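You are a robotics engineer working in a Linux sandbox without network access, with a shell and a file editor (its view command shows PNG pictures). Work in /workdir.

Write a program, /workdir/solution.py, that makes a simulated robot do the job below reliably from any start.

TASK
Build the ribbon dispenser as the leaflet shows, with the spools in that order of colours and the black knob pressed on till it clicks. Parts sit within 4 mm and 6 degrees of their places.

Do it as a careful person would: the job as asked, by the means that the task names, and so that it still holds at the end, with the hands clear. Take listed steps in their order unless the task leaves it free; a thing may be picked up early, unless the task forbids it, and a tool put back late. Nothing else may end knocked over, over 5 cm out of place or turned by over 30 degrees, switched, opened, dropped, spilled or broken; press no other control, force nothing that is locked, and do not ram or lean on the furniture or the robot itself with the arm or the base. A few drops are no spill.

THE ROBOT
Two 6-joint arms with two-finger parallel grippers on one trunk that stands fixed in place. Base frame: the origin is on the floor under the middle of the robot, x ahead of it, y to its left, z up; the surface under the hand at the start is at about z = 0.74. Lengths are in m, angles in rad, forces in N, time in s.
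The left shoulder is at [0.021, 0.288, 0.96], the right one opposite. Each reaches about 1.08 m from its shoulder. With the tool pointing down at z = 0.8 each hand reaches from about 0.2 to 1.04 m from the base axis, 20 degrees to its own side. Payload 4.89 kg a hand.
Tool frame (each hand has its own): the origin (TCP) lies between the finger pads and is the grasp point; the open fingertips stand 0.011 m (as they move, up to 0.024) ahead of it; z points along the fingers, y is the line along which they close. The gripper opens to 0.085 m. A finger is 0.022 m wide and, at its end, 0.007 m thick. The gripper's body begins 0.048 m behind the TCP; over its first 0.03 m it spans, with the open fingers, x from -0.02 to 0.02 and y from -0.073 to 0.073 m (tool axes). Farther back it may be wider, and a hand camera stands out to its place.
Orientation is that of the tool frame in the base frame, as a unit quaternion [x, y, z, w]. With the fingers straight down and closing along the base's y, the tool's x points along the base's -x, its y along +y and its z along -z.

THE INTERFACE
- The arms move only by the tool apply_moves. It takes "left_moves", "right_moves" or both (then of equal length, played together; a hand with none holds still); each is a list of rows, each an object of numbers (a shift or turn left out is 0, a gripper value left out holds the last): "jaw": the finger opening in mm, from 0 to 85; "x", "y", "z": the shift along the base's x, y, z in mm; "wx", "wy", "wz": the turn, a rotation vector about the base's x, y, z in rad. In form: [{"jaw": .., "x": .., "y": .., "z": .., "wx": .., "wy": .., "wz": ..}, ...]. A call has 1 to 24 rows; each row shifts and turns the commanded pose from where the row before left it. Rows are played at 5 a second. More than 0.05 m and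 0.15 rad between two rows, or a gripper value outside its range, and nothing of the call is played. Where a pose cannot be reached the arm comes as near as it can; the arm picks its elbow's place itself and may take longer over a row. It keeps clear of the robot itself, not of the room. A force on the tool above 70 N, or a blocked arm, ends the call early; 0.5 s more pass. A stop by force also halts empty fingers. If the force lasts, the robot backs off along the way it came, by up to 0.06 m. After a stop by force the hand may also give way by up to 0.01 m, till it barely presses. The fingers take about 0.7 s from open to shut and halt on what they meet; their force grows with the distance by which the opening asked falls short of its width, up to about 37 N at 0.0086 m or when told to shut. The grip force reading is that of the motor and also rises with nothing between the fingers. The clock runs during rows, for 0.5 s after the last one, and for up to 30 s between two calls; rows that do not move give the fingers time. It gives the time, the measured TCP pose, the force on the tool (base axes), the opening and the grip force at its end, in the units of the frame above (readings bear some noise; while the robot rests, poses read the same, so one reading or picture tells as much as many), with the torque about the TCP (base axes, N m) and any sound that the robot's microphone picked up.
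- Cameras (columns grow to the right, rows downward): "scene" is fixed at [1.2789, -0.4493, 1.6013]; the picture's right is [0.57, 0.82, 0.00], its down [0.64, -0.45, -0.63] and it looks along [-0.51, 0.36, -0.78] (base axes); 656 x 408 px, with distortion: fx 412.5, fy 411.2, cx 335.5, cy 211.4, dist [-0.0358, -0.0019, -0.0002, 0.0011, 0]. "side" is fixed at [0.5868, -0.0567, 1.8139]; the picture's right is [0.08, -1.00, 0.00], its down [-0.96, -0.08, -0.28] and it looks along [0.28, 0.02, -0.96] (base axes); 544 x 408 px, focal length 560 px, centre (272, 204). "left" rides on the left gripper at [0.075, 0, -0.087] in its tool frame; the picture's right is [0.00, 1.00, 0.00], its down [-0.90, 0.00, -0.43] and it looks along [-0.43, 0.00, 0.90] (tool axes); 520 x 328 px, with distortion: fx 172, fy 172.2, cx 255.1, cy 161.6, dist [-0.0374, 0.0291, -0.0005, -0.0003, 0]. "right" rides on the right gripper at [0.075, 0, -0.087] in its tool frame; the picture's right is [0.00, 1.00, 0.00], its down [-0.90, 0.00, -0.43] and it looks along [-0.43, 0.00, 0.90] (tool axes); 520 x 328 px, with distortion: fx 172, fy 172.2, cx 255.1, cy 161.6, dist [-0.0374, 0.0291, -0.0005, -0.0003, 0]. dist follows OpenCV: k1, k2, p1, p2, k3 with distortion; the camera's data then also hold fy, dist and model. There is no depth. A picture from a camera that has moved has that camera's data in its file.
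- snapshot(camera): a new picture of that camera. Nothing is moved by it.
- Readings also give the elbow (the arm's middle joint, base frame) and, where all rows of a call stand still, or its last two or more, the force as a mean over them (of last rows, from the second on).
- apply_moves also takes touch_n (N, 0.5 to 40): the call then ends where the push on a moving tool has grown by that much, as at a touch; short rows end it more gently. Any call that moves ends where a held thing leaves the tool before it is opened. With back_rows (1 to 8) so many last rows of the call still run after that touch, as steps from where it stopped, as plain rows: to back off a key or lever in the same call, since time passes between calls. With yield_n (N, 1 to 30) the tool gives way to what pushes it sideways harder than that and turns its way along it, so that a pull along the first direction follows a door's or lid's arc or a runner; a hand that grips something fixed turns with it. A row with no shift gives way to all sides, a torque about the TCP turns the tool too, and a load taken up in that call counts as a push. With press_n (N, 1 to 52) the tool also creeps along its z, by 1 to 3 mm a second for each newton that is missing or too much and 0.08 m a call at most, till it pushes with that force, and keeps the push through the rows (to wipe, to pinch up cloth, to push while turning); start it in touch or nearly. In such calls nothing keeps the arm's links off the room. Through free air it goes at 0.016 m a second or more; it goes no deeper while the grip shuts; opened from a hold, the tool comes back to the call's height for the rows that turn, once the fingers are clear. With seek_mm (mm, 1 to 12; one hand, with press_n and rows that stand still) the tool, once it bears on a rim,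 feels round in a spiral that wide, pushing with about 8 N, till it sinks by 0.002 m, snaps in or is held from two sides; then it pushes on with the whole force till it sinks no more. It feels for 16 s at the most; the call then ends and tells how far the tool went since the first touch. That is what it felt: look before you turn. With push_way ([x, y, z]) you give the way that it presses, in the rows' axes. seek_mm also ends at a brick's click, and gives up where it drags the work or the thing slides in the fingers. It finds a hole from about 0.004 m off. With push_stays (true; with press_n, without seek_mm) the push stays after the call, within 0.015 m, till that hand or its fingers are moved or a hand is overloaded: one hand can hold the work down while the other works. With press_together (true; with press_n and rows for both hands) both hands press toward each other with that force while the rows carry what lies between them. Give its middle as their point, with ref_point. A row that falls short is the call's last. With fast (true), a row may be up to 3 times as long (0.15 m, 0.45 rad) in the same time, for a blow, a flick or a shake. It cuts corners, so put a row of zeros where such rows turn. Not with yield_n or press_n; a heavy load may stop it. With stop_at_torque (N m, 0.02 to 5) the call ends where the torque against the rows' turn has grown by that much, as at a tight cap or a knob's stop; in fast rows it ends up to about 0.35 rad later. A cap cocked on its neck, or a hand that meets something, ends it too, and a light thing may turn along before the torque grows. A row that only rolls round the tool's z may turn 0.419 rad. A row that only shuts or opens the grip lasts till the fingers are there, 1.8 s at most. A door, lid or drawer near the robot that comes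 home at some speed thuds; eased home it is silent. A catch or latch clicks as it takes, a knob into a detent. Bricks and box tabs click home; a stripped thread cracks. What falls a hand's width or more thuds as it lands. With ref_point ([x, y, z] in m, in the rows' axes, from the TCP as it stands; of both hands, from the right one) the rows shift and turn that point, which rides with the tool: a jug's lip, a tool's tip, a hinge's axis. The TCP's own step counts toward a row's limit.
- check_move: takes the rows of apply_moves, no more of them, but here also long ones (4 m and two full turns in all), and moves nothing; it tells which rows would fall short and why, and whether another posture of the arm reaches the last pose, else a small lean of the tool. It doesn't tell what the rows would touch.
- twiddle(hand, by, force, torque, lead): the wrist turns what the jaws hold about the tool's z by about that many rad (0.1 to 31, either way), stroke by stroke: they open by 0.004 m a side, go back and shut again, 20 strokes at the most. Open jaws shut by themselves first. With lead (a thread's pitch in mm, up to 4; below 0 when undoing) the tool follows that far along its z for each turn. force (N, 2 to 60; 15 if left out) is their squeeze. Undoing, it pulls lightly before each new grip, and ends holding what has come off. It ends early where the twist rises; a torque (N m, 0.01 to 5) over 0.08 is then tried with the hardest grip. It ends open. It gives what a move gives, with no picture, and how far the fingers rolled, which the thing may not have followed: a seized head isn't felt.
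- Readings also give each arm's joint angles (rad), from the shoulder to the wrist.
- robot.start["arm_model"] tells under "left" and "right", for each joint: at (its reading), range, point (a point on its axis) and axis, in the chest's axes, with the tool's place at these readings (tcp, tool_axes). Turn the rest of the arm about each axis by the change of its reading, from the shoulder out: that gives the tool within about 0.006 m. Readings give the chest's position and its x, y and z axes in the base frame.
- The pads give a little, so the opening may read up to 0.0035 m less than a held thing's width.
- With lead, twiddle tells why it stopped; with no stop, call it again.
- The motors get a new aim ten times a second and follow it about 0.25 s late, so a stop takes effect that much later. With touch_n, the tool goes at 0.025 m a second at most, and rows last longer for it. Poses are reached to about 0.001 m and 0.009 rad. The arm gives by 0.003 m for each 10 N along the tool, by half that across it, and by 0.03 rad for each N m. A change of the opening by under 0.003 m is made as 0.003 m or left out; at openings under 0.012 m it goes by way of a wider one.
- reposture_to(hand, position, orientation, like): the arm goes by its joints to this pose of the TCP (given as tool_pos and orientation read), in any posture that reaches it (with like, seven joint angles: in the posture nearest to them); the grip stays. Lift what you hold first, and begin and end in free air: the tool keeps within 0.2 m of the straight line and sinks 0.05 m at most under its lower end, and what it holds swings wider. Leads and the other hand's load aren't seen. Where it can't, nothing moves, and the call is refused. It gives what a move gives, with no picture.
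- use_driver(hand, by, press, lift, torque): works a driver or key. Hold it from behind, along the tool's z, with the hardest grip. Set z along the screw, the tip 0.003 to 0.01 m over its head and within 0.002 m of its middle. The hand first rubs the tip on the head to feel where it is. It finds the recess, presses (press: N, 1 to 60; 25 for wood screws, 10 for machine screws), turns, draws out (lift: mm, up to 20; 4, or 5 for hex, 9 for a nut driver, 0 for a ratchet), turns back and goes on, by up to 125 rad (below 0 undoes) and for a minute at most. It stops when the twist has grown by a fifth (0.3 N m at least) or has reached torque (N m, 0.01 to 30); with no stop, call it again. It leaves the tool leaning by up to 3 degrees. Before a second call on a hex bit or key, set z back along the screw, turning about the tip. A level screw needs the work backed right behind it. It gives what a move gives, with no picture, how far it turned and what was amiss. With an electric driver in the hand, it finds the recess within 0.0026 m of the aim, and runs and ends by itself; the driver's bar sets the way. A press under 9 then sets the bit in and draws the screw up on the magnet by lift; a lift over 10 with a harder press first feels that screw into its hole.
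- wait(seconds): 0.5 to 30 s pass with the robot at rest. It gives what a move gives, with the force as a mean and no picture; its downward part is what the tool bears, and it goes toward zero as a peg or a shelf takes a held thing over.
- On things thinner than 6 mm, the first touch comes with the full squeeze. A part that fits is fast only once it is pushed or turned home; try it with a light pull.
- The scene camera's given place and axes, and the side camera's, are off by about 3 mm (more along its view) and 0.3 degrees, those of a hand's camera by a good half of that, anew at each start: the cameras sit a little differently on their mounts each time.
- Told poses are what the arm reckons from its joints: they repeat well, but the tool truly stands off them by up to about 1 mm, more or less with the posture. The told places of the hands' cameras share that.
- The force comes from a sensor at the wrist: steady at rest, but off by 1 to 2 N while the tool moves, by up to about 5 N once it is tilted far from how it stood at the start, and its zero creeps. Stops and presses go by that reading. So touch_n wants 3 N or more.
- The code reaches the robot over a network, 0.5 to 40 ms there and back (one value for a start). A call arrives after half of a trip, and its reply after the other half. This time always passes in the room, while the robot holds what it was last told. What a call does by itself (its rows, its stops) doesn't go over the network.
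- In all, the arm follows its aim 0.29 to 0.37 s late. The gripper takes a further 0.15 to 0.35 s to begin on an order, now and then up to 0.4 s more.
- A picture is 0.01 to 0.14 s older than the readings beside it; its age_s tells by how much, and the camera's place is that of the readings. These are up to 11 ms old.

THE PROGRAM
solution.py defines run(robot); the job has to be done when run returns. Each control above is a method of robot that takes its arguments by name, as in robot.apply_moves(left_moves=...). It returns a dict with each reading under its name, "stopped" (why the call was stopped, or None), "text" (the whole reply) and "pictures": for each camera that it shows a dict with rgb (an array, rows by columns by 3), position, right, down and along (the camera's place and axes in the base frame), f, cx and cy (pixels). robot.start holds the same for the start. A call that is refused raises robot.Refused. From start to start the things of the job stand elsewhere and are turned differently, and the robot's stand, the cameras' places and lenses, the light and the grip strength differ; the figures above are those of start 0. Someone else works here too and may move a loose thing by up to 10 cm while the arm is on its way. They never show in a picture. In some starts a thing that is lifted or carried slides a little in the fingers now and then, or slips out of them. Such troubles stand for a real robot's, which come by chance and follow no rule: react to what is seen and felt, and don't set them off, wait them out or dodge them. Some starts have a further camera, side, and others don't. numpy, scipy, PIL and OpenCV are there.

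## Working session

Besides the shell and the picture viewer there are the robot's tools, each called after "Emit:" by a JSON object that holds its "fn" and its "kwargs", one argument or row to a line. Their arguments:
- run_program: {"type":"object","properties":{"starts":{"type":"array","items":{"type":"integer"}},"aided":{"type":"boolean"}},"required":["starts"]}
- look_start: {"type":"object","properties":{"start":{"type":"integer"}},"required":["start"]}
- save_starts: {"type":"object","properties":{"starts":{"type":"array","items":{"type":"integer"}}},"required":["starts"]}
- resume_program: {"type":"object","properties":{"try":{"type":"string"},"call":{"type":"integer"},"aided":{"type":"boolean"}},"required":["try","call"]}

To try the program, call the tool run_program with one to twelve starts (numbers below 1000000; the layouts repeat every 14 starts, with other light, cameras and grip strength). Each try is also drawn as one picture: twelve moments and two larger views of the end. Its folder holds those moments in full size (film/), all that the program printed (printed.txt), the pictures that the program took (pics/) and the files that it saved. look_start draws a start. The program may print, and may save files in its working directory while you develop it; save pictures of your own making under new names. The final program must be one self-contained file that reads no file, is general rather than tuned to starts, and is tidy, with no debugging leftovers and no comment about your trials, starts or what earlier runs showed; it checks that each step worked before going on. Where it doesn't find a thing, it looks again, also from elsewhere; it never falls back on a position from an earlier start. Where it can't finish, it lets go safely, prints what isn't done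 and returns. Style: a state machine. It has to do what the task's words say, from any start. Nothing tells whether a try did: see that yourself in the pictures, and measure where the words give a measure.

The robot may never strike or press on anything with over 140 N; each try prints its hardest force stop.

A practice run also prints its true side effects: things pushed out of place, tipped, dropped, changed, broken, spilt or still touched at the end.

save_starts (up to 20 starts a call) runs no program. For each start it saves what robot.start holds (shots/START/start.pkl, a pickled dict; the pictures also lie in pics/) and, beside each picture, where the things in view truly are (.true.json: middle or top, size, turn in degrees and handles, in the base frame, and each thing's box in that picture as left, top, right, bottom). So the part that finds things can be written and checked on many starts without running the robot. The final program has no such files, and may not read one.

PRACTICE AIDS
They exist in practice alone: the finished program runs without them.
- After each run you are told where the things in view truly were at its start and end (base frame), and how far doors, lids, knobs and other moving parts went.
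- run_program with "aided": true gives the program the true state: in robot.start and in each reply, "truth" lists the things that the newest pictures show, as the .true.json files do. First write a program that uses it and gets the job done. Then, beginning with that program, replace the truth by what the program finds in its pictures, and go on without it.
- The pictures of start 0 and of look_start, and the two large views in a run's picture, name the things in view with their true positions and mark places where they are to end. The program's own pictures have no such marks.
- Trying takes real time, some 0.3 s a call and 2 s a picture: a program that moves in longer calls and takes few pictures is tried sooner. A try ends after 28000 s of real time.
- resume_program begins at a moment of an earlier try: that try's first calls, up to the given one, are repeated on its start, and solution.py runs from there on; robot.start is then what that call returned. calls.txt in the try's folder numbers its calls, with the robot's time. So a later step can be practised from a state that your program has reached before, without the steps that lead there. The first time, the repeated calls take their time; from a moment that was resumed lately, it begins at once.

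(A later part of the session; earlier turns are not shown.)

```bash
cd /workdir/dev; cat p8_job.py
```

```text
# ---------------------------------------------------------------- motions

class Rig:
    """The robot with its newest reading."""

    def __init__(self, robot):
        self.robot, self.reading, self.sounds = robot, robot.start, ""
        self.hands = left, right = Hand(self, "left"), Hand(self, "right")
        left.other, right.other = right, left

    def call(self, control, **arguments):
        try:
            self.reading = getattr(self.robot, control)(**arguments)
        except self.robot.Refused as refusal:
            raise Trouble("refused: %s" % refusal) from refusal
        self.sounds += "".join(line for line in self.reading["text"].splitlines() if line.startswith("heard"))

    def view(self, hand):
        picture = self.robot.snapshot(camera=hand.name)["pictures"][hand.name]
        return View(picture, hand.mount, [(gripper_shape(round(h.width), h is not hand), h.tool) for h in self.hands])

    def heard_click(self):
        return any(sound in self.sounds for sound in ("snap", "click"))


class Worker:
    """The movements that the job is made of. Each raises Trouble where it does not come off."""

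    def __init__(self, robot):
        self.rig = Rig(robot)
        self.left, self.right = self.hands = self.rig.hands
        self.scene = Scene(self.hands)
        self.plan, self.base = Planner(self.scene), self.scene.base

    # ------------------------------------------------------------ getting about and looking

    def travel(self, hand, goal, jaw=None, height=135):
        """Up, across above everything on the table, and down."""
        way = []
        if np.greater(gap(hand.aim, goal), (25, 0.3)).any():
            way = self.plan.way_out(hand, hand.aim, height) + self.plan.way_out(hand, goal, height)[::-1]
        hand.go(*way, goal, step=30 if hand.held else 45, jaw=jaw)

    def park(self, hand):
        goal = pose((640, 380 * hand.side, TABLE + 200), DOWN)
        if gap(hand.aim, goal)[0] > 5:
            self.travel(hand, goal)

    def look_from(self, hand, tools):
        self.park(hand.other)
        views = []
        for tool in tools:
            self.travel(hand, tool, jaw=85, height=105)
            views.append(self.rig.view(hand))
        return views

    def look_around(self, target, wanted):
        """Views of the target from several sides, by the hand that is better placed for it."""
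        nearer = self.left if target[1] > self.base.pose[1, 3] + 20 else self.right
        hand, tools = max(((hand, self.plan.look_poses(hand, target, wanted)) for hand in (nearer, nearer.other)),
                          key=lambda option: len(option[1]))
        return self.look_from(hand, tools)

    def both_views(self, hand):
        return self.scene.align(self.rig.view(hand), self.rig.view(hand.other))

    # ------------------------------------------------------------ taking hold and letting go

    def stays(self, part, views, reaches):
        """Measures the part on the way to it, and tells whether it lies as planned for."""
        slack = (6, 6, 3, .003, .003, .1) if part is self.base else (4, 4, 0.3, .03, .03, .1)
        shape, others = self.scene.model(part)
        fit = Fit(shape, part.pose, views, slack, reaches, others)
        note(part.name, fit, views[-1], part.pose)
        if fit.last_share < 0.4:
            raise Trouble("the %s is not where it was" % part.name)
        moved, part.pose = gap(fit.pose, part.pose), fit.pose
        return np.less(moved, (6, 0.12)).all()

    def pick(self, part, routes):
        """Looks from above and from close by, and closes a hand on the part."""
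        for _ in range(3):
            route, hand, grasp, tool = self.plan.choose(part, routes)
            self.park(hand.other)
            self.travel(hand, hover(part.pose @ tool), jaw=85)
            views = [self.rig.view(hand)]
            if self.stays(part, views, (5, 3, 2, 1.5)):
                hand.go(backed(part.pose @ tool, 32), jaw=grasp.opening)
                if self.stays(part, views + [self.rig.view(hand)], (3, 2, 1.5)):
                    self.close_on(hand, part, grasp, tool, 7)
                    return route, hand, grasp, tool
        raise Trouble("the pictures of the %s disagree" % part.name)

    def close_on(self, hand, part, grasp, tool, short=0):
        """Advances along the fingers and shuts them; they may stop that much short, on what the part lies on."""
        goal = part.pose @ tool
        part.misses.append(goal)
        hand.go(backed(goal, 30))
        hand.settle(backed(goal, 30), within=1.0)
        if hand.go(shifted(hand.aim, 30 * goal[:3, 2]), step=5, touch=6):
            if gap(hand.tool, goal)[0] > short:
                raise Trouble("the fingers met something on their way round the " + part.name)
            hand.go(backed(hand.aim, 0.5 + tip_ahead(grasp.width) - tip_ahead(grasp.opening)))
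        off = inv(goal) @ hand.tool
        hand.jaw(0)
        note("closed %s %.1f" % (part.name, hand.width), hand.force, off[:3, 3], "lean %.0f" % lean_of(goal))
        if not grasp.width - 4 < hand.width < grasp.width + 2:
            hand.jaw(max(grasp.opening, min(hand.width + 8, 85)))
            raise Trouble("the fingers did not close on the " + part.name)
        part.misses.pop()
        hand.held, hand.grip = part, inv(tool @ pose(off[:3, 3] * [1, 0, 1], turn(turn_of(off) * Y)))

    def withdraw(self, hand):
        """Lifts the held part clear, or draws it back along the spindle's line."""
        part = hand.held
        part.pose = hand.tool @ hand.grip
        if self.scene.threaded(part):
            along, shift = self.base.pose[:3, 0], self.scene.off_seat(part)[0]
            hand.go(shifted(hand.aim, self.plan.way_in(part) - shift[0] * along), step=5)
        else:
            hand.go(shifted(hand.aim, 18 * Z), step=8)

    def release(self, hand, wider=12):
        hand.held.pose, hand.held = hand.tool @ hand.grip, None
        hand.jaw(min(hand.width + wider, 85))
        hand.go(backed(hand.aim, 45), step=20)

    def pass_on(self, giver, grasp, tool, meeting):
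        part, taker = giver.held, giver.other
        self.travel(giver, meeting @ inv(giver.grip))
        self.travel(taker, backed(meeting @ tool, 60), jaw=grasp.opening)
        self.scene.track_held(giver, [self.rig.view(taker), self.rig.view(giver)])
        part.pose = giver.tool @ giver.grip
        self.close_on(taker, part, grasp, tool)
        self.release(giver)

    def put_down(self, hand):
        part = hand.held
        rests = (self.plan.rest_pose(hand, part, inv(hand.grip), hand.width, manner) for manner in ("face", "side", "anyhow"))
        rest = next((T for T in rests if T is not None), None)
        if rest is not None:
            self.travel(hand, shifted(rest @ inv(hand.grip), 25 * Z))
        hand.go(shifted(hand.aim, (TABLE - 8 - part.shape.lowest(hand.aim @ hand.grip)) * Z), step=3, touch=4)
        hand.go(shifted(hand.aim, (-1.2 if hand.force[2] < 8 else 0) * Z))
        self.release(hand)

    def let_go(self):
        """Frees both hands: loose parts are laid down, all else is just released."""
        for hand in sorted(self.hands, key=lambda hand: hand.held is not None and not hand.held.fitted):
            if hand.held and hand.width < 5:
                part, hand.held = hand.held, None
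                part.pose = hand.tool @ hand.grip
                self.scene.place(part, None)
            if hand.held is None:
                if hand.tool[2, 3] < TABLE + 120:
                    hand.go(backed(hand.aim, 40), step=15)
            elif hand.held is self.base or hand.held.fitted:
                self.release(hand)
            else:
                self.withdraw(hand)
                self.put_down(hand)
            self.park(hand)

    # ------------------------------------------------------------ fitting

    def line_up(self, hand, point, azimuth, bias=np.zeros(3)):
        """Brings the held part before its seat, and the other hand to where it sees this point of the base."""
        seat, way = self.plan.seat(hand), self.plan.way_in(hand.held)
        self.travel(hand, shifted(seat, way + bias), height=150)
        busy = [shifted(seat, share * way) for share in (0, 0.5, 1)] + [backed(seat, 45)]
        self.travel(hand.other, self.plan.watch_pose(hand.other, point, azimuth, busy), jaw=85)

    def aim_at(self, hand, offset, lead, axes, within=0.3):
        """Measures base and held part, and sets the part off its seat by the offset, its leading point most exactly."""
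        self.scene.track_held(hand, self.both_views(hand))
        seat = self.plan.seat(hand, like=hand.aim)
        hand.go(shifted(seat, offset))
        hand.settle(shifted(seat, offset), carry(hand.grip, lead), axes, within)
        return seat

    def push_home(self, hand, seat, way, forces):
        """Advances to the seat, feeling for the opening if it meets a rim, and tells whether it got there."""
        def short():
            return (seat[:3, 3] - hand.tool[:3, 3]) @ way
        for force in forces:
            before = short()
            hand.go(shifted(hand.aim, (before + 2 + 0.35 * force) * way), step=3 if before < 40 else 5, touch=force)
            note("push", force, "%.1f" % short(), hand.tool[:3, 3] - seat[:3, 3], hand.force)
            if short() > 3 and before - short() < 1.5:
                hand.play([{}] * 3, press_n=force, push_way=list(way), seek_mm=3)
                note("seek", "%.1f" % short(), hand.tool[:3, 3] - seat[:3, 3], hand.force)
            if short() < 3:
                return True
        return False

    def lower_in(self, hand):
        """Lowers a cheek, a spool or the bar into its seat; the outer spools first keep off the cheeks."""
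        part, way, middle = hand.held, self.plan.way_in(hand.held), np.zeros(3)
        over_rim = {"cheek": 18, "spool": 15, "bar": 20}[part.kind] * Z
        bias = -1.8 * (part.kind == "spool") * np.trunc(part.seat[0, 3] / (1.9 * PITCH)) * self.base.pose[:3, 0]
        self.line_up(hand, part.seat[:3, 3] + 20 * Z, 70 if part.kind == "cheek" else 45, bias)
        self.aim_at(hand, way + bias, middle, (1, 1, 1), 0.7)
        if hand.go(shifted(hand.aim, over_rim - way), step=5, touch=6):
            return False
        seat = self.aim_at(hand, over_rim, middle, (1, 1, 0.25))
        note("over", (hand.tool @ hand.grip - seat @ hand.grip)[:3, 3], turn_of(hand.tool @ inv(seat)) * 1e3)
        if not self.push_home(hand, seat, -Z, (8, 10, 12)):
            return False
        self.release(hand, 10)
        return True

    def back_up(self, hand, point, width):
        """Sets the sides of the upright fingers against the dispenser's end, their tips at this point of the base."""
        away = -hand.side * self.base.pose[:3, 0]
        stop = pinch(carry(self.base.pose, point) + 16 * away, -Z, self.base.pose[:3, 1], width)
        self.travel(hand, backed(stop, 45), jaw=width)
        if hand.go(stop, step=5, touch=6):
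            raise Trouble("the %s hand met something beside the dispenser" % hand.name)
        hand.go(shifted(hand.aim, -5 * away), step=2)

    def back_off(self, hand):
        aside = shifted(hand.aim, -8 * hand.side * self.base.pose[:3, 0])
        hand.go(aside, shifted(aside, 50 * Z), step=15)

    def thread_spindle(self, hand):
        """Slides the spindle in from the right, lets it settle in the bores and pushes it home by its end.
        The left hand's fingers back the base."""
        self.line_up(hand, AXLE + 125 * X, 10)
        for _ in range(2):
            seat = self.aim_at(hand, 172 * self.base.pose[:3, 0] + 0.4 * Z, -90 * Z, (1, 0, 1))
        spindle, along = hand.held, self.base.pose[:3, 0]
        self.back_up(hand.other, (-PLATE[0] - 1.2, AXLE[1], 9 - PLATE[2]), 50)
        threaded = self.push_home(hand, shifted(seat, LAST_PUSH * along), -along, (6, 8, 8))
        if threaded:
            self.release(hand)
            out = self.scene.off_seat(spindle)[0][0]
            self.back_up(hand, AXLE + (90 + out, 0, -7), 0)
            home = shifted(hand.aim, -out * along)
            self.push_home(hand, home, -along, (6, 8, 8))
            spindle.pose = self.base.pose @ shifted(spindle.seat, max((hand.tool - home)[:3, 3] @ along, 0) * X)
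            self.back_off(hand)
        self.back_off(hand.other)
        if threaded and self.scene.off_seat(spindle)[0][0] > 3:
            raise Trouble("the spindle sticks part way in")
        return threaded

    def press_knob(self, hand):
        """Presses the knob on from the left till it clicks, while the right hand's fingers back the spindle's head."""
        self.park(hand.other)
        self.line_up(hand, AXLE - 70 * X, 30)
        for _ in range(2):
            seat = self.aim_at(hand, -18 * self.base.pose[:3, 0], -10 * Z, (1, 0, 1))
        along = self.base.pose[:3, 0]
        self.back_up(hand.other, AXLE + (90, 0, -7), 0)
        self.rig.sounds = ""
        hand.go(shifted(hand.aim, 20 * along), step=2, touch=8)
        for _ in range(18):
            note("press", hand.tool[:3, 3] - seat[:3, 3], hand.force, hand.other.force, self.rig.sounds)
            if self.rig.heard_click() or -hand.force @ along > 42:
                break
            hand.go(shifted(hand.aim, 1.5 * along))
        hand.go(shifted(hand.aim, min((seat - hand.aim)[:3, 3] @ along, 0) * along), step=2)
        self.scene.clicked = hand.held.fitted = self.rig.heard_click()
        self.back_off(hand.other)
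        if self.scene.clicked:
            self.release(hand)
        return self.scene.clicked


# ---------------------------------------------------------------- the state machine

State = Enum("State", "START NEXT SURVEY SET_BASE CALIBRATE READ_LEAFLET INSPECT TAKE HAND_OVER LAY_DOWN FIT CHECK "
                      "AUDIT RECOVER FINISH DONE")

# Where the hands look over the table from: x, distance from the wall, z and lean.
SURVEY_POSES = {"left": ((740, 960, 960, 2), (880, 880, 940, 10), (750, 710, 960, 5)),
                "right": ((740, 200, 960, 2), (900, 200, 940, 12), (860, 470, 930, 25), (740, 440, 960, 2))}


class Job(Worker):
    """Each state is a method that returns the next state. Trouble leads to RECOVER, and from there to a new SURVEY."""

    def __init__(self, robot):
        super().__init__(robot)
        self.part = self.base     # what is being worked on
        self.hand = None          # the hand that holds it, and
        self.taken = None         # the grasp and tool pose with which it was taken
        self.calibrated = False
        self.visits = Counter()
        self.trouble = None

    def run(self):
        state = State.START
        while state is not State.DONE:
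            self.visits[self.part, state] += 1
            if self.visits[self.part, state] > (40 if state is State.NEXT else 9):
                state = State.FINISH
            note("==", state.name, self.part.name)
            try:
                state = getattr(self, state.name.lower())()
            except Trouble as trouble:
                note("TROUBLE", trouble)
                self.trouble, state = trouble, State.RECOVER

    def start(self):
        self.right.wall = table_end(self.rig.view(self.right))
        note("wall", self.right.wall)
        return State.SURVEY

    def next(self):
        scene = self.scene
        if self.base.pose is None:
            return State.SURVEY
        if not self.plan.base_is_set() and not any(spool.fitted for spool in scene.spools):
            return State.SET_BASE
        if not self.calibrated:
            return State.CALIBRATE
        if scene.spools[0].colour is None:
            return State.READ_LEAFLET
        if not scene.to_do():
            return State.FINISH
        self.part = scene.to_do()[0]
        return State.SURVEY if self.part.pose is None and self.part.last_pose is None else State.INSPECT

    def survey(self):
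        """Looks over the whole table, each time from other places, and finds what is lost."""
        scene, views, again = self.scene, [], self.visits[self.part, State.SURVEY] - 1
        shift, swing = (((0, 0, 0), 0), ((0, 70, -20), -35), ((-20, 20, -20), 35), ((-50, 110, 0), 0))[again % 4]
        for hand in self.hands:
            tools = [pose(np.add((x, self.right.wall + y, z), shift), leaned(swing, lean))
                     for x, y, z, lean in SURVEY_POSES[hand.name]]
            views += self.look_from(hand, [T for T in tools if hand.reaches(T) and room(T, 85, scene.others()) > 18])
        wanted = [self.base] + [scene.leaflet] * (scene.leaflet.pose is None)
        scene.find(wanted + scene.to_do() * (scene.spools[0].colour is not None), views)
        for thing in (self.base, scene.leaflet):
            if thing.pose is None:
                raise Trouble("the %s is not to be seen" % thing.name)
        scene.chart(views)
        return State.AUDIT if scene.fitted() else State.NEXT

    def set_base(self):
        path = self.plan.base_path()
        hand = self.pick(self.base, self.plan.base_routes(path))[1]
        tools = [T @ inv(hand.grip) for T in path]
        hand.go(*[shifted(T, (hand.aim[2, 3] - T[2, 3]) * Z) for T in tools], step=12)
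        self.release(hand)
        return State.NEXT

    def calibrate(self):
        """Finds how each hand's camera sits on its mount, from five views of the base."""
        for hand in self.hands:
            wanted = zip(hand.side * np.array([77, 32, -18, -58, -98]), (0, 28, 0, 25, 0))
            views = self.look_from(hand, self.plan.look_poses(hand, self.base.pose[:3, 3], wanted))
            if len(views) < 4:
                raise Trouble("the %s hand cannot look round the base" % hand.name)
            fit = Fit(self.base.shape, self.base.pose, views, (6, 6, 3, .002, .002, .05), (6, 4, 3, 2, 1.5, 1.5),
                      self.scene.others(self.base), free_mount=True)
            note("calibrate", fit, views[0], self.base.pose, hand.mount[:3, 3], turn_of(hand.mount) * 1e3)
            if fit.weakest < 0.55:
                hand.mount[:] = np.eye(4)
                raise Trouble("the base is not where it was left")
            self.base.pose = fit.pose
        self.calibrated = True
        return State.NEXT

    def read_leaflet(self):
        leaflet = self.scene.leaflet
        views = self.look_around(carry(leaflet.pose, on_leaflet(152, 75)), ((-15, 35), (15, 35)))
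        if not self.scene.confirm([leaflet], views) or leaflet.pose is None:
            raise Trouble("the leaflet is not where it was")
        self.scene.read_order(views)
        return State.NEXT

    def inspect(self):
        """Looks closely at the part, or at where it was last, and at what lies about there."""
        scene, part = self.scene, self.part
        target = part.pose[:3, 3] if part.pose is not None else part.last_pose[:3, 3] * [1, 1, 0] + (TABLE + 20) * Z
        views = self.look_around(target, ((-55, 12), (0, 30), (55, 12)))
        neighbours = [other for other in scene.to_do() if other is not part and other.pose is not None
                      and np.linalg.norm(other.pose[:3, 3] - target) < 110]
        scene.confirm(neighbours, views)
        scene.find([part], views, closely=True)
        scene.find([other for other in neighbours if other.pose is None], views)
        if part.pose is None:
            raise Trouble("the %s is not where it was" % part.name)
        return State.TAKE if scene.to_do()[:1] == [part] else State.NEXT

    def take(self):
        route, self.hand, *self.taken = self.pick(self.part, self.plan.routes(self.part))
        self.withdraw(self.hand)
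        return {"fit": State.FIT, "hand over": State.HAND_OVER, "lay down": State.LAY_DOWN}[route]

    def hand_over(self):
        (grasp, tool), giver = self.taken, self.hand
        handover = self.plan.handover(giver, tool, grasp.width, self.plan.fitting_grasps(giver.other, self.part))
        if handover is None:
            raise Trouble("no way to pass the %s on" % self.part.name)
        self.pass_on(giver, *handover)
        self.hand = giver.other
        return State.FIT

    def lay_down(self):
        self.part.times_laid += 1
        self.put_down(self.hand)
        return State.INSPECT

    def fit(self):
        method = {"spindle": self.thread_spindle, "knob": self.press_knob}.get(self.part.kind, self.lower_in)
        if method(self.hand):
            self.part.fitted = True
            return State.CHECK
        if self.visits[self.part, State.FIT] % 2 == 0:
            raise Trouble("the %s does not go into its place" % self.part.name)
        self.withdraw(self.hand)
        return State.FIT

    def check(self):
        """Sees, with the part let go, that it and all before it sit in their seats."""
        seen = self.scene.confirm(self.scene.fitted(), self.both_views(self.hand))
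        return State.NEXT if self.part in seen or self.scene.captive(self.part) else State.AUDIT

    def audit(self):
        """Looks all round the dispenser, and checks the base and what is fitted to it."""
        views = self.look_around(self.base.pose[:3, 3] + 20 * Z, ((-75, 10), (0, 30), (75, 10)))
        self.scene.confirm([self.base], views)
        if self.base.pose is None:
            raise Trouble("the base is not where it was")
        self.scene.confirm(self.scene.fitted(), views)
        return State.NEXT

    def recover(self):
        self.let_go()
        return State.SURVEY

    def finish(self):
        for _ in range(3):
            try:
                self.let_go()
                break
            except Trouble as trouble:
                self.trouble = trouble
        to_do = ", ".join(part.name for part in self.scene.to_do())
        print("Not fitted: %s (%s)." % (to_do, self.trouble) if to_do else "The ribbon dispenser is built.")
        return State.DONE


def run(robot):
    Job(robot).run()
```

```bash
cd /workdir/dev; cat dev_hooks.py e7.py e8.py lv.py ed.py py mont.py
```

```text
# ---- development hooks
import pickle,time,traceback
np.set_printoptions(precision=1,suppress=True,linewidth=200)
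LOG=[]; NOTES=[]; RIG=[]
def extra(reading): return [l for l in reading['text'].split('\n') if not l.startswith(('t:','left_','right_','chest','left joints','right joints'))]
def note(*a):
    out=['%.0f/%.0f'%(RIG[0].reading['t'],time.process_time())] if RIG else []
    fit=None
    for x in a:
        if isinstance(x,Fit): fit=x; out.append('s%.2f w%.2f%s n%d at %s'%(x.share,x.weakest,' t%.1f'%x.tint if hasattr(x,'tint') else '',x.count,x.pose[:3,3]))
        elif isinstance(x,View):
            out.append('v%d'%getattr(x,'index',-1))
            if fit is not None and hasattr(x,'index'): LOG[x.index].setdefault('fits',[]).append((a[0],fit.pose,x.camera))
        elif isinstance(x,np.ndarray) and x.shape==(4,4) and fit is not None: out.append('d %s %s'%(fit.pose[:3,3]-x[:3,3],np.degrees(turn_of(fit.pose@inv(x)))))
        else: out.append(str(x))
    if a[0]=='==': checkpoint(JOB[0],a[1]); out.append('#%d'%CALLS[0])
    NOTES.append(' '.join(out))
    if a[0]=='TROUBLE': print(NOTES[-1][:110])
_view=Rig.view; _init=Rig.__init__
class Tap:
    def __init__(s,robot): s.r=robot; s.start=robot.start; s.Refused=robot.Refused; s.last=None
    def __getattr__(s,k):
        f=getattr(s.r,k)
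        def g(**a):
            CALLS[0]+=1; s.last=f(**a)
            if k!='snapshot':
                e=extra(s.last)
                if e and not all('as much as was asked' in l for l in e): note('   !',[l[:150] for l in e])
            return s.last
        return g
def view_(s,hand):
    v=_view(s,hand); v.index=len(LOG); o=s.robot.last
    LOG.append(dict(tag='',cam=hand.name,pic={k:x for k,x in o['pictures'][hand.name].items() if k!='rgb'},read={k:x for k,x in s.reading.items() if k not in('pictures','truth','arm_model')},truth=o.get('truth'),mount=v.mount.copy()))
    with open('rgb.bin','ab') as f: f.write(v.rgb.tobytes())
    return v
def init_(s,robot): _init(s,Tap(robot)); RIG[:]=[s]
Rig.view=view_; Rig.__init__=init_
def dump():
    pickle.dump(LOG,open('log.pkl','wb')); pickle.dump(CK,open('ckpt.pkl','wb')); open('notes.txt','w').write('\n'.join(NOTES)+'\n')
def from_truth(job,truth):
    ch=[]
    for t in truth:
        c=np.array(t['centre'])*1e3; n=t['name']; R=turn(Z*rad(t.get('yaw',0)))
        if n=='dispenser base': job.base.pose=pose((c[0],c[1],760),R)
        if 'spool' in n and 'board' not in n: [p for p in job.spools if p.name.split()[0]==n.split()[0]][0].pose=pose(c)
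        if 'cheek' in n: ch.append(pose(c-19*Z,R))
        if n=='spindle': job.spindle.pose=pose(c,frame_zy(-R[:,1],Z))
        if 'guide' in n: job.bar.pose=pose(c,frame_zy(R[:,1],Z))
        if 'knob' in n: job.knob.pose=pose(c)
    for p,T in zip(job.cheeks,ch): p.pose=T
CK=[]; CALLS=[0]
def checkpoint(job,state):
    s=job.scene; ix=lambda p: None if p is None else s.things.index(p)
    CK.append(pickle.loads(pickle.dumps(dict(call=CALLS[0],state=state,part=ix(job.part),hand=job.hand and job.hand.name,calibrated=job.calibrated,clicked=s.clicked,free=None if s.free is None else s.free.astype(np.float16),
        things=[{k:getattr(t,k) for k in('pose','last_pose','colour','fitted','misses','times_laid')} for t in s.things],
        hands=[dict(mount=h.mount,aim=h.aim,grip=h.grip,wall=h.wall,held=ix(h.held)) for h in job.hands]))))
def restore(job,c):
    s=job.scene
    job.part=s.things[c['part']]; job.calibrated=c['calibrated']; s.clicked=c['clicked']; s.free=None if c['free'] is None else c['free'].astype(np.float32)
    job.hand={'left':job.left,'right':job.right}.get(c['hand'])
    for t,d in zip(s.things,c['things']): t.__dict__.update(d)
    for h,d in zip(job.hands,c['hands']):
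        h.__dict__.update(d); h.held=None if d['held'] is None else s.things[d['held']]
    CALLS[0]=c['call']
    job.start=lambda: State[c['state']]
def resume(job,run,call):
    restore(job,[c for c in pickle.load(open('/workdir/runs/%s/ckpt.pkl'%run,'rb')) if c['call']==call][-1])
_jinit=Job.__init__; JOB=[]
def jinit(s,robot): _jinit(s,robot); JOB[:]=[s]
Job.__init__=jinit
class Enough(BaseException): pass
_note=note
def note(*a):
    _note(*a)
    if sum('TROUBLE' in n for n in NOTES)>LIMIT or time.process_time()>600: raise Enough()
LIMIT=4
def run(robot):
    try: Job(robot).run()
    except Enough: print('dev limit')
    except Exception: print(traceback.format_exc()[-700:])
    finally: dump()
exec(open('/workdir/dev/e7.py').read())
RUN,CALL='010_start3',401
def run(robot):
    try:
        job=Job(robot); resume(job,RUN,CALL); job.run()
    except Enough: print('dev limit')
    except Exception: print(traceback.format_exc()[-700:])
    finally: dump()
"""load a run's log as views of the current code"""
import pickle,sys
sys.path.insert(0,"/workdir/dev")
exec(open('/workdir/dev/all.py').read())
from mont import mont
np.set_printoptions(precision=1,suppress=True,linewidth=200)
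def load(run,only=None):
    L=pickle.load(open('/workdir/runs/%s/log.pkl'%run,'rb')); V=[]
    for k,l in enumerate(L):
        if only is not None and k not in only: V.append(None); continue
        if 'rgb' not in l['pic']: l['pic']['rgb']=np.memmap('/workdir/runs/%s/rgb.bin'%run,np.uint8,'r').reshape(-1,328,520,3)[k]
        r=l['read']; bl=[]
        for h in('left','right'):
            T=pose(np.array(r[h+'_tool_pos'])*1e3,Rotation.from_quat(r[h+'_orientation']).as_matrix())
            bl.append((gripper_shape(round(r[h+'_grip_width']*1e3),h!=l['cam']),T))
            if h==l['cam']: tool=T
        v=View(l['pic'],l.get('mount'),bl); v.tool=tool; v.log=l; V.append(v)
    return V
def draw(v,items,size=(420,320),pad=14,gain=1.5,dots=True):
    pts=[v.pixels(carry(T,v.visible_edges(s,T)[0])) for s,T in items]; a=np.vstack(pts)
    if not len(a): return cv2.resize(v.rgb,size)
    x0,y0=np.maximum(a.min(0)-pad,0).astype(int); x1,y1=(a.max(0)+pad).astype(int)
    im=(255*np.clip(v.rgb[y0:y1,x0:x1]/255.,0,1)**(1/gain)).astype(np.uint8)
    zoom=min(size[0]/im.shape[1],size[1]/im.shape[0])
    im=cv2.resize(im,None,fx=zoom,fy=zoom,interpolation=cv2.INTER_CUBIC)
    if dots:
      for p in a: cv2.circle(im,tuple(np.round(((p-[x0,y0]+.5)*zoom-.5)*16).astype(int)),12,(0,255,255),-1,cv2.LINE_AA,4)
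    return im
SH=dict(knob=knob_shape(),bar=bar_shape(),spindle=spindle_shape(),cheek=cheek_shape(),spool=spool_shape(),base=base_shape())
def fits(v):
    return [(s,T) for n,T,cam in v.log.get('fits',[]) for k,s in SH.items() if k in n]
def truth_of(V):
    tr={}
    for v in filter(None,V):
        for t in v.log.get('truth') or []: tr.setdefault(t['name']+(str(round(t['centre'][1]*50)) if 'cheek' in t['name'] else ''),t)
    return tr
def true_pose(t):
    c=np.array(t['centre'])*1e3; n=t['name']; R=turn(Z*rad(t.get('yaw',0)))
    if n=='dispenser base': return 'base',pose((c[0],c[1],760),R)
    if 'satin' in n: return 'spool',pose(c)
    if 'cheek' in n: return 'cheek',pose(c-17*Z,R)
    if n=='spindle': return 'spindle',pose(c,frame_zy(-R[:,1],Z))
    if 'guide' in n: return 'bar',pose(c,frame_zy(R[:,1],Z))
    if 'knob' in n: return 'knob',pose(c)
    return n,pose(c,R)
VERBOSE=[0]
def note(*a):
    if VERBOSE[0]: print(*[('s%.2f w%.2f t%.1f n%d %s'%(x.share,x.weakest,getattr(x,'tint',-1),x.count,x.pose[:3,3]) if isinstance(x,Fit) else '' if isinstance(x,(View,np.ndarray)) else x) for x in a])
class Fake:
    class Refused(Exception): pass
def job_at(run,state=None,part=None,nth=0,call=None):
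    """a job with the state of a checkpoint (kinematics of start 0's pickle)"""
    import glob
    n=int(run.split('start')[1])%14; r=Fake(); r.start=pickle.load(open('/workdir/shots/%d/start.pkl'%n,'rb')); job=Job(r); s=job.scene
    c=[c for c in pickle.load(open('/workdir/runs/%s/ckpt.pkl'%run,'rb')) if state in(None,c['state']) and part in(None,c['part']) and call in(None,c['call'])][nth]
    s.free=None if c['free'] is None else c['free'].astype(np.float32); s.clicked=c['clicked']; job.part=s.things[c['part']]
    for t,d in zip(s.things,c['things']): t.__dict__.update(d)
    for h,d in zip(job.hands,c['hands']): h.__dict__.update(d); h.held=None if d['held'] is None else s.things[d['held']]
    return job
def sub(f,*pairs):
    s=open(f).read()
    for a,b in pairs:
        assert a in s,(f,a)
        s=s.replace(a,b)
    open(f,'w').write(s)
def cut(f,a,b,new):
    s=open(f).read(); i=s.index(a); j=s.index(b,i) if b else len(s); open(f,'w').write(s[:i]+new+s[j:])
#!/bin/bash
cd /workdir/dev; OMP_NUM_THREADS=1 OPENBLAS_NUM_THREADS=1 exec python3 "$@"
import sys,pickle,numpy as np,cv2
def mont(ims,out,cols=2,scale=1.0):
    ims=[cv2.resize(i,None,fx=scale,fy=scale,interpolation=cv2.INTER_CUBIC) if scale!=1 else i for i in ims]
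    h=max(i.shape[0] for i in ims); w=max(i.shape[1] for i in ims)
    rows=(len(ims)+cols-1)//cols
    M=np.zeros((rows*h,cols*w,3),np.uint8)
    for k,i in enumerate(ims): M[k//cols*h:k//cols*h+i.shape[0],k%cols*w:k%cols*w+i.shape[1]]=i
    cv2.imwrite(out,M[:,:,::-1])
```

```bash
cd /workdir/runs; grep -v "settle\|base s0" 013_start22/notes.txt | tail -50 | cut -c1-220
```

```text
709/125 knob s0.85 w0.81 n154 at [878.1   4.  749.5] v138 d [-0.4 -0.3 -0.1] [-0.1 -0.3 -0. ]
711/126 knob s0.88 w0.85 n314 at [878.3   4.1 749.1] v139 d [ 0.2  0.1 -0.4] [ 0.6 -0.2  1. ]
718/126 closed knob 24.8 [ 0.4 -0.1  1.7] [ 0.4 -0.7 -0.2] lean 24
720/126 == FIT knob #476
720/126    ! ['heard: thud', 'stopped in row 7 (left hand): the held thing left the tool; the commanded pose is now the measured one']
722/126 TROUBLE left hand: the knob has slipped out
722/126 == RECOVER knob #477
724/126 == SURVEY knob #478
737/140   found knob s0.68 w0.49 t1.0 n391 at [910.3  -3.3 752.8] v146
737/140   found knob s0.53 w0.39 t1.0 n187 at [ 696.6 -319.6  751.2] v146
737/140 == AUDIT knob #493
759/142 == NEXT knob #499
759/142 == INSPECT knob #499
769/142 confirm knob s0.80 w0.76 t1.0 n441 at [910.9  -3.7 751.6] v152 d [ 0.6 -0.4 -1.2] [-2.7 -1.3  0.6]
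769/144   found knob s0.81 w0.77 t1.0 n533 at [910.9  -3.6 749.4] v152
769/144 == TAKE knob #505
769/144 TROUBLE no way to take the knob
769/144 == RECOVER knob #505
775/144 == SURVEY knob #506
788/146 confirm knob s0.82 w0.77 t1.0 n354 at [911.4  -3.3 749.2] v159 d [ 0.6  0.4 -0.2] [-0.6 -1.3  0.1]
788/152   found bar s0.58 w0.48 t1.0 n440 at [ 713.6 -255.5  760. ] v159
788/153 == AUDIT knob #521
803/154 == NEXT knob #527
803/154 == INSPECT knob #527
814/154 confirm knob s0.83 w0.80 t1.0 n541 at [911.   -3.7 749.6] v165 d [-0.4 -0.5  0.4] [ 0.4  1.3 -1. ]
814/156   found knob s0.83 w0.80 t1.0 n541 at [911.   -3.7 749.6] v165
814/156 == TAKE knob #533
814/157 TROUBLE no way to take the knob
814/157 == RECOVER knob #533
821/157 == SURVEY knob #535
834/158 confirm knob s0.76 w0.68 t1.0 n333 at [910.6  -3.8 750.8] v171 d [-0.4 -0.   1.2] [-0.7  2.   0.1]
834/158 confirm guide bar s0.59 w0.59 t1.0 n426 at [ 712.6 -255.6  759.8] v172 d [-1.  -0.1 -0.2] [-0.2 11.1  0.2]
834/159 == AUDIT knob #550
844/160 == NEXT knob #556
844/160 == INSPECT knob #556
854/160 confirm knob s0.81 w0.78 t1.0 n536 at [910.8  -3.6 749.4] v178 d [ 0.2  0.1 -1.4] [ 1.  -1.6 -2.5]
854/161   found knob s0.81 w0.78 t1.0 n536 at [910.8  -3.6 749.4] v178
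854/161 == TAKE knob #562
854/161 TROUBLE no way to take the knob
854/161 == RECOVER knob #562
858/161 == SURVEY knob #563
873/162 confirm knob s0.78 w0.71 t1.0 n344 at [909.7  -3.5 750.8] v184 d [-1.   0.1  1.3] [-1.6  1.4 -0.9]
873/162 confirm guide bar s0.59 w0.46 t1.0 n301 at [ 713.1 -255.5  761. ] v185 d [0.5 0.  1.3] [ -0.2 -14.2   0. ]
873/163 == AUDIT knob #578
882/164 == NEXT knob #584
882/164 == INSPECT knob #584
892/164 confirm knob s0.80 w0.76 t1.0 n527 at [911.   -3.8 749.5] v191 d [ 1.2 -0.3 -1.3] [ 1.3 -1.4  3.4]
892/166   found knob s0.81 w0.77 t1.0 n534 at [911.   -3.7 749.5] v191
892/166 == TAKE knob #590
892/166 TROUBLE no way to take the knob
```

```bash
cd /workdir/runs; grep -v "settle\|base s0" 013_start27/notes.txt | tail -62 | cut -c1-200
```

```text
494/111 confirm spool 3 s0.77 w0.62 t0.9 n699 at [782.4 -68.5 784.9] v102 d [-0.8  0.2 -0.8] [0.3 3.2 0.3]
494/111 == NEXT right cheek #311
494/111 == INSPECT right cheek #311
504/123   found cheek s0.62 w0.37 t0.9 n115 at [ 753.6 -298.4  785.3] v105
504/123 == TAKE right cheek #317
504/124 choose lay down right cost 114
519/124 right cheek s0.34 w0.09 n56 at [ 750.8 -294.3  785.3] v106 d [-2.8  4.  -0. ] [-0.2 -0.   8.1]
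519/124 TROUBLE the right cheek is not where it was
519/124 == RECOVER right cheek #319
523/124 == SURVEY right cheek #320
538/126 confirm right cheek s0.32 w0.16 t0.6 n76 at [ 752.  -296.9  786.1] v112 d [-1.6  1.5  0.8] [-0.2 -0.1  1.3]
538/126 confirm spool 4 s0.86 w0.81 t0.9 n849 at [738.4 125.6 756.2] v109 d [ 0.1 -0.6 -0.2] [-1.4 -0.4  0. ]
538/126 confirm spool 5 s0.98 w0.98 t1.0 n1093 at [839.4 207.6 756.6] v109 d [-0.   0.1 -0.2] [0.  0.8 0. ]
538/126 confirm spindle s0.83 w0.63 t1.0 n582 at [ 766.  -349.9  760.7] v113 d [-0.3  1.9  0.3] [-0.7 -2.7 -0.2]
538/126 confirm knob s0.82 w0.81 t1.0 n307 at [ 943.  -471.5  750. ] v111 d [-0.4  0.2  0.9] [-0.7 -2.5  0. ]
538/127 confirm guide bar s0.73 w0.66 t1.0 n558 at [ 711.5 -355.6  758.5] v113 d [ 0.1  0.  -2.1] [ 0.1 -3.6  0. ]
538/154   found cheek s0.52 w0.30 t1.0 n302 at [707.4 -66.2 804.3] v113
538/155 == AUDIT right cheek #335
575/156 confirm left cheek s0.81 w0.67 t1.0 n207 at [769.2   2.  760. ] v116 d [ 0.4 -0.2  0.9] [ 0.2 -0.7 -0. ]
575/156 confirm spool 1 s0.78 w0.67 t0.9 n435 at [783.4 -16.1 785. ] v116 d [-1.4 -0.  -0.4] [-0.2  0.2  0.1]
575/156 confirm spool 2 s0.71 w0.57 t0.9 n474 at [782.8 -41.6 784.4] v116 d [-1.2  0.7 -1.1] [1.1 0.  0.4]
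575/156 confirm spool 3 s0.72 w0.62 t0.9 n656 at [782.3 -68.4 785.1] v116 d [-1.   0.  -0.5] [-0.2 -1.3  0.4]
575/156 == NEXT right cheek #341
575/156 == INSPECT right cheek #341
585/156 confirm right cheek s0.28 w0.13 t0.9 n122 at [709.  -66.7 799.9] v119 d [ 1.6 -0.5 -4.4] [ 3.3 -1.7 -0.6]
585/171 TROUBLE the right cheek is not where it was
585/171 == RECOVER right cheek #347
602/171 == SURVEY right cheek #348
617/172 confirm right cheek s0.47 w0.08 t0.4 n183 at [706.6 -66.6 802.5] v126 d [-0.8 -0.4 -1.8] [ 6.1 -2.1  0.7]
617/172 confirm spool 4 s0.91 w0.87 t1.0 n667 at [738.4 126.  756.6] v122 d [0.  0.4 0.4] [1.2 0.6 0. ]
617/172 confirm spool 5 s0.96 w0.94 t0.9 n1082 at [839.3 207.  757.3] v122 d [-0.2 -0.6  0.7] [-0.2  0.2 -0. ]
617/172 confirm spindle s0.81 w0.67 t1.0 n598 at [ 766.  -351.3  760.2] v126 d [ 0.  -1.4 -0.5] [ 0. -0. -0.]
617/173 confirm guide bar s0.68 w0.58 t1.0 n488 at [ 711.9 -356.1  760. ] v126 d [ 0.3 -0.6  1.5] [ 0.7 -5.4 -0.1]
617/188   found cheek s0.81 w0.45 t1.0 n248 at [588.9 267.7 790.1] v126
617/189 == AUDIT right cheek #363
644/190 confirm left cheek s0.78 w0.62 t1.0 n313 at [769.1   2.1 759.8] v129 d [0.1 0.1 0.7] [ 0.5 -0.3 -0.1]
644/190 confirm spool 1 s0.75 w0.65 t0.9 n535 at [784.  -16.8 785.2] v129 d [-0.7 -0.5 -0.4] [-1.   0.4 -0.4]
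644/190 confirm spool 2 s0.77 w0.68 t0.9 n608 at [782.8 -41.7 785.5] v129 d [-1.1  0.8 -0.1] [1.4 1.5 0.2]
644/191 confirm spool 3 s0.77 w0.64 t0.9 n701 at [782.4 -68.4 785. ] v129 d [-0.9  0.3 -0.7] [0.4 3.7 0.2]
644/191 == NEXT right cheek #369
644/191 == INSPECT right cheek #369
656/191 confirm right cheek s0.31 w0.01 t0.1 n152 at [584.4 266.6 786.4] v132 d [-4.5 -1.2 -3.7] [ -3.3 -18.3  -0.1]
656/205   found cheek s0.63 w0.40 t1.0 n209 at [684.2 -17.7 796.1] v132
656/205 == TAKE right cheek #376
656/209 TROUBLE no way to take the right cheek
656/209 == RECOVER right cheek #376
677/209 == SURVEY right cheek #377
689/210 confirm right cheek s0.54 w0.11 t0.3 n171 at [688.2 -23.1 796.7] v139 d [ 4.  -5.4  0.6] [ 6.2 15.8  4.7]
689/211 confirm spool 4 s0.82 w0.64 t0.9 n1031 at [738.6 126.4 757.3] v139 d [0.3 0.4 0.7] [-0.7 -0.6  0.1]
689/211 confirm spool 5 s0.84 w0.79 t0.9 n917 at [839.6 207.8 758. ] v138 d [0.3 0.7 0.7] [ 0.5 -1.2 -0.1]
689/211 confirm spindle s0.73 w0.59 t1.0 n640 at [ 766.4 -351.1  759.5] v139 d [ 0.5  0.2 -0.7] [-0.3  1.3  0.1]
689/211 confirm guide bar s0.70 w0.62 t1.0 n354 at [ 711.2 -356.1  760.3] v139 d [-0.7  0.1  0.3] [-0.8  8.5  0.3]
689/226   found cheek s0.75 w0.38 t0.9 n302 at [581.3  45.8 788.3] v139
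689/227 == AUDIT right cheek #392
714/228 confirm left cheek s0.78 w0.62 t1.0 n307 at [769.    1.9 760. ] v142 d [-0.1 -0.1  0.9] [ 0.3 -0.2 -0. ]
714/228 confirm spool 1 s0.74 w0.63 t0.9 n525 at [784.  -16.7 785.2] v142 d [-0.9 -0.4 -0.3] [-0.8  0.8 -0.2]
714/229 confirm spool 2 s0.76 w0.64 t0.9 n587 at [783.  -41.6 785.3] v142 d [-1.2  0.9 -0.3] [ 1.4 -0.6  0.3]
714/229 confirm spool 3 s0.78 w0.66 t0.9 n712 at [782.4 -68.4 784.9] v142 d [-1.1  0.3 -0.8] [0.3 2.8 0.1]
714/229 == NEXT right cheek #398
714/229 == INSPECT right cheek #398
727/229 confirm right cheek s0.32 w0.08 t0.4 n164 at [576.5  49.2 792.4] v145 d [-4.8  3.5  4.1] [-3.9 -4.9  0.4]
727/247 TROUBLE the right cheek is not where it was
```

```bash
cd /workdir/runs; grep -v "settle\|base s0" 013_start25/notes.txt | awk -F/ '$1>690 && $1<830' | cut -c1-260
```

```text
694/127 == CHECK spindle #468
694/131 == AUDIT spindle #470
708/132 == NEXT spindle #477
708/132 == INSPECT knob #477
718/132 confirm guide bar s0.71 w0.60 t1.0 n546 at [ 772.  -311.3  759.3] v147 d [ 0.7 -0.   0.1] [ -0.3 -10.8  -0.3]
718/133 confirm knob s0.85 w0.79 t1.0 n451 at [ 709.1 -275.1  748.8] v147 d [ 0.4 -0.2 -1.9] [ 0.8  1.2 -4. ]
718/134   found knob s0.85 w0.79 t1.0 n451 at [ 709.1 -275.1  748.8] v147
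718/134 == TAKE knob #483
718/135 choose fit left cost 52
724/135    ! ['left hand out of reach, approached as far as the arm can: row 16 (row 16: the arm would meet the other arm; short by 0.019 m and 0.0 rad)', 'stops so far: 1, the hardest at 70 N', 'stopped in row 16 (left hand): the force on the tool passed its 
727/135 TROUBLE left hand: out of reach
727/135 == RECOVER knob #485
727/135    ! ['stops so far: 1, the hardest at 70 N']
732/135 == SURVEY knob #486
732/135    ! ['stops so far: 1, the hardest at 70 N']
733/135    ! ['stops so far: 1, the hardest at 70 N']
735/135    ! ['stops so far: 1, the hardest at 70 N']
737/135    ! ['stops so far: 1, the hardest at 70 N']
740/135    ! ['stops so far: 1, the hardest at 70 N']
742/135    ! ['stops so far: 1, the hardest at 70 N']
743/135    ! ['stops so far: 1, the hardest at 70 N']
745/135    ! ['stops so far: 1, the hardest at 70 N']
746/136 confirm knob s0.77 w0.73 t1.0 n274 at [ 708.5 -275.2  751.4] v154 d [-0.6 -0.1  2.6] [-1.3 -0.3  0.2]
746/137 confirm guide bar s0.57 w0.48 t1.0 n296 at [ 770.9 -311.1  760.8] v154 d [-1.   0.1  1.5] [ 0.8 -1.7  0.1]
746/137 == AUDIT knob #501
746/137    ! ['stops so far: 1, the hardest at 70 N']
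750/137    ! ['stops so far: 1, the hardest at 70 N']
753/137    ! ['stops so far: 1, the hardest at 70 N']
756/139 == NEXT knob #507
756/139 == INSPECT knob #507
756/139    ! ['stops so far: 1, the hardest at 70 N']
762/139    ! ['stops so far: 1, the hardest at 70 N']
764/139    ! ['stops so far: 1, the hardest at 70 N']
766/139 confirm guide bar s0.73 w0.69 t1.0 n556 at [ 772.  -311.4  759.3] v160 d [ 1.1 -0.3 -1.5] [ -0.8 -12.3  -0.1]
766/139 confirm knob s0.84 w0.80 t1.0 n444 at [ 709.1 -275.1  748.7] v160 d [ 0.6  0.1 -2.6] [ 1.5  0.1 -4.2]
766/142   found knob s0.84 w0.80 t1.0 n444 at [ 709.1 -275.1  748.7] v160
766/142 == TAKE knob #513
766/142 choose fit left cost 52
766/142    ! ['stops so far: 1, the hardest at 70 N']
772/142    ! ['left hand out of reach, approached as far as the arm can: row 16 (row 16: the arm would meet the other arm; short by 0.019 m and 0.0 rad)', 'stops so far: 1, the hardest at 70 N']
776/142 TROUBLE left hand: out of reach
776/142 == RECOVER knob #515
776/142    ! ['stops so far: 1, the hardest at 70 N']
780/142 == SURVEY knob #516
780/142    ! ['stops so far: 1, the hardest at 70 N']
782/142    ! ['stops so far: 1, the hardest at 70 N']
784/142    ! ['stops so far: 1, the hardest at 70 N']
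786/142    ! ['stops so far: 1, the hardest at 70 N']
788/142    ! ['stops so far: 1, the hardest at 70 N']
790/142    ! ['stops so far: 1, the hardest at 70 N']
791/142    ! ['stops so far: 1, the hardest at 70 N']
793/142    ! ['stops so far: 1, the hardest at 70 N']
795/144 confirm knob s0.74 w0.66 t1.0 n397 at [ 709.2 -274.5  749.6] v167 d [0.1 0.7 0.8] [ 1.4 -0.2 -3.3]
795/144 confirm guide bar s0.61 w0.50 t1.0 n426 at [ 771.9 -310.9  758.9] v167 d [-0.1  0.6 -0.4] [0.4 4.5 0.4]
795/144 == AUDIT knob #531
795/144    ! ['stops so far: 1, the hardest at 70 N']
798/144    ! ['stops so far: 1, the hardest at 70 N']
801/144    ! ['stops so far: 1, the hardest at 70 N']
804/146 == NEXT knob #537
804/146 == INSPECT knob #537
804/146    ! ['stops so far: 1, the hardest at 70 N']
810/146    ! ['stops so far: 1, the hardest at 70 N']
812/146    ! ['stops so far: 1, the hardest at 70 N']
814/146 confirm guide bar s0.73 w0.66 t1.0 n558 at [ 771.9 -311.3  759.1] v173 d [ 0.  -0.4  0.2] [ -0.3 -10.7  -0.3]
814/147 confirm knob s0.84 w0.78 t1.0 n441 at [ 709.  -275.1  748.5] v173 d [-0.2 -0.6 -1.1] [-1.3  0.6  3.7]
814/149   found knob s0.84 w0.79 t1.0 n444 at [ 709.  -275.1  748.5] v173
814/149 == TAKE knob #543
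814/149 choose fit left cost 63
814/149    ! ['stops so far: 1, the hardest at 70 N']
820/149    ! ['stops so far: 1, the hardest at 70 N']
825/150 knob s0.92 w0.87 n163 at [ 708.2 -274.7  748.4] v174 d [-0.8  0.4 -0. ] [ 0.1  0.1 -0. ]
825/150    ! ['stops so far: 1, the hardest at 70 N']
827/150 knob s0.90 w0.83 n319 at [ 708.3 -274.6  748.5] v175 d [0.1 0.1 0. ] [ 0.4 -0.  -0.1]
827/150    ! ['stops so far: 1, the hardest at 70 N']
828/150    ! ['stops so far: 1, the hardest at 70 N']
828/150    ! ['stops so far: 1, the hardest at 70 N']
829/150    ! ['stops so far: 1, the hardest at 70 N']
```

```bash
cd /workdir/runs; grep -n "stopped in row 16" 013_start25/notes.txt | cut -c1-600; sed -n 484,487p 013_start25/calls.txt | cut -c1-900; ls 013_start25 013_start25/film | head -40; grep -v "settle\|base s0" 013_start27/notes.txt | awk -F/ '$1>455 && $1<500' | cut -c1-200
```

```text
386:724/135    ! ['left hand out of reach, approached as far as the arm can: row 16 (row 16: the arm would meet the other arm; short by 0.019 m and 0.0 rad)', 'stops so far: 1, the hardest at 70 N', 'stopped in row 16 (left hand): the force on the tool passed its limit at 70 N (the readings are from after the stop) (hand on the other arm); the comm']
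484 723.5 s apply_moves
485 727.3 s apply_moves
486 731.8 s apply_moves
487 733.0 s apply_moves
013_start25:
calls.txt
ckpt.pkl
film
film.png
log.pkl
notes.txt
pics
printed.txt
rgb.bin
solution.py

013_start25/film:
00_0s.png
01_38s.png
02_76s.png
03_102s.png
04_181s.png
05_231s.png
06_325s.png
07_405s.png
08_557s.png
09_691s.png
10_900s.png
11_950s.png
463/88 confirm spool 4 s0.90 w0.87 t1.0 n773 at [738.3 126.2 756.4] v95 d [-0.1 -0.2 -1.5] [-0.1 -0.1  0. ]
463/88 confirm spool 5 s0.93 w0.92 t1.0 n1048 at [839.5 207.5 756.7] v95 d [-0.1 -0.1  0.5] [ 0.5 -0.5  0. ]
463/88 confirm spindle s0.89 w0.84 t1.0 n457 at [ 766.3 -351.8  760.4] v99 d [ 0.7 -2.5  0.1] [1.5 0.  0.2]
463/88 confirm knob s0.87 w0.81 t1.0 n478 at [ 943.4 -471.6  749.1] v98 d [ 0.1  0.  -0.3] [ 0.9  0.5 -0. ]
463/88 confirm guide bar s0.64 w0.60 t1.0 n330 at [ 711.4 -355.6  760.6] v99 d [ 0.1 -0.1  0.2] [ 0.9 -8.8 -0. ]
463/109 == AUDIT right cheek #305
494/110 confirm left cheek s0.80 w0.69 t1.0 n319 at [769.1   2.1 759.7] v102 d [0.1 0.1 0.7] [ 0.6 -0.   0. ]
494/111 confirm spool 1 s0.74 w0.65 t0.9 n526 at [783.9 -16.8 785.1] v102 d [-0.8 -0.4 -0.4] [-1.1 -1.3 -0.3]
494/111 confirm spool 2 s0.72 w0.61 t0.8 n569 at [783.  -41.6 785.4] v102 d [-1.   0.9 -0.3] [ 1.5 -1.2  0.2]
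494/111 confirm spool 3 s0.77 w0.62 t0.9 n699 at [782.4 -68.5 784.9] v102 d [-0.8  0.2 -0.8] [0.3 3.2 0.3]
494/111 == NEXT right cheek #311
494/111 == INSPECT right cheek #311
```

```bash
cd /workdir/runs; for r in 012* 013*; do echo $r $(grep -c TROUBLE $r/notes.txt) $(grep "choose" $r/notes.txt | awk '{printf "%s%s/%s ", $3, substr($(NF-2),1,1), $NF}'); done; grep -h "out of reach" 01[23]*/notes.txt | cut -c1-250
```

```text
012_start14 5 slidel/30 fitr/22 fitr/22 handl/64 handl/62 handl/62 handl/59 handl/62 handl/60 fitr/22
012_start15 1 slider/23 fitr/21 fitr/21 handl/58 handl/63 handl/71 handl/61 handl/58 handl/62 fitr/21 layr/123 fitl/62 fitr/19
012_start16 5 fitr/21 fitr/21 handl/59 handl/67 handl/60 handl/73 handl/64
012_start18 5 slider/21 fitr/21 fitr/20 handl/58 handl/61 handl/60 handl/59 handl/68 fitr/20 fitr/35
012_start19 5 slidel/24 fitr/23 fitr/21 handl/59 handl/62 handl/61 handl/60 handl/76
012_start20 5 slidel/31 fitr/22 fitr/22 handl/59 handl/66 handl/61 handl/68 handl/64 handl/86
012_start21 1 slider/23 fitr/22 fitr/22 handl/60 handl/62 handl/61 handl/59 handl/83 handl/93 fitr/22 layr/106 fitl/59 fitr/21
012_start22 5 slidel/21 fitr/21 fitr/21 handl/58 handl/63 handl/59 handl/58 handl/61
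012_start23 0 slider/31 fitr/22 fitr/22 handl/60 handl/60 handl/63 handl/70 handl/69 fitr/21 layr/122 fitl/51 fitr/20
012_start24 0 slider/22 fitr/22 fitr/22 handl/60 handl/67 handl/61 handl/61 handl/62 fitr/22 layr/94 fitl/51 fitr/21
013_start14 0 slider/24 fitr/22 fitr/22 handl/60 handl/63 handl/62 handl/59 handl/62 fitr/22 layr/99 fitl/50 fitr/21
013_start16 0 fitr/21 fitr/21 handl/59 handl/68 handl/60 handl/66 handl/64 fitr/21 fitl/51 fitr/19
013_start17 0 slider/23 fitr/19 fitr/20 handl/58 handl/68 handl/61 handl/59 handl/60 fitr/20 layr/111 fitl/51 fitr/19
013_start18 0 slider/21 fitr/21 fitr/20 handl/58 handl/61 handl/60 handl/59 handl/68 fitr/20 layr/97 fitl/50 fitr/18
013_start19 0 slidel/24 fitr/22 fitr/21 handl/60 handl/62 handl/61 handl/59 handl/85 fitr/21 layr/121 fitl/50 fitr/20
013_start20 2 slidel/31 fitr/22 fitr/22 handl/60 handl/61 handl/66 handl/61 handl/68 handl/64 fitr/22 fitl/51 fitr/21
013_start22 5 slidel/21 fitr/21 fitr/21 handl/59 handl/63 handl/59 handl/59 handl/61 fitr/20 layr/98 fitl/50
013_start25 4 slider/23 fitr/22 fitr/22 handl/60 handl/65 handl/62 handl/60 handl/70 handl/63 fitr/22 fitl/52 fitl/52 fitl/63 fitr/21
013_start26 0 slidel/23 fitr/21 fitr/21 handl/58 handl/62 handl/61 handl/58 handl/63 fitr/21 layr/96 fitl/50 fitr/19
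013_start27 5 slider/20 fitr/20 fitr/20 handl/59 handl/62 handl/60 layr/114
724/135    ! ['left hand out of reach, approached as far as the arm can: row 16 (row 16: the arm would meet the other arm; short by 0.019 m and 0.0 rad)', 'stops so far: 1, the hardest at 70 N', 'stopped in row 16 (left hand): the force on the tool p
727/135 TROUBLE left hand: out of reach
772/142    ! ['left hand out of reach, approached as far as the arm can: row 16 (row 16: the arm would meet the other arm; short by 0.019 m and 0.0 rad)', 'stops so far: 1, the hardest at 70 N']
776/142 TROUBLE left hand: out of reach
```

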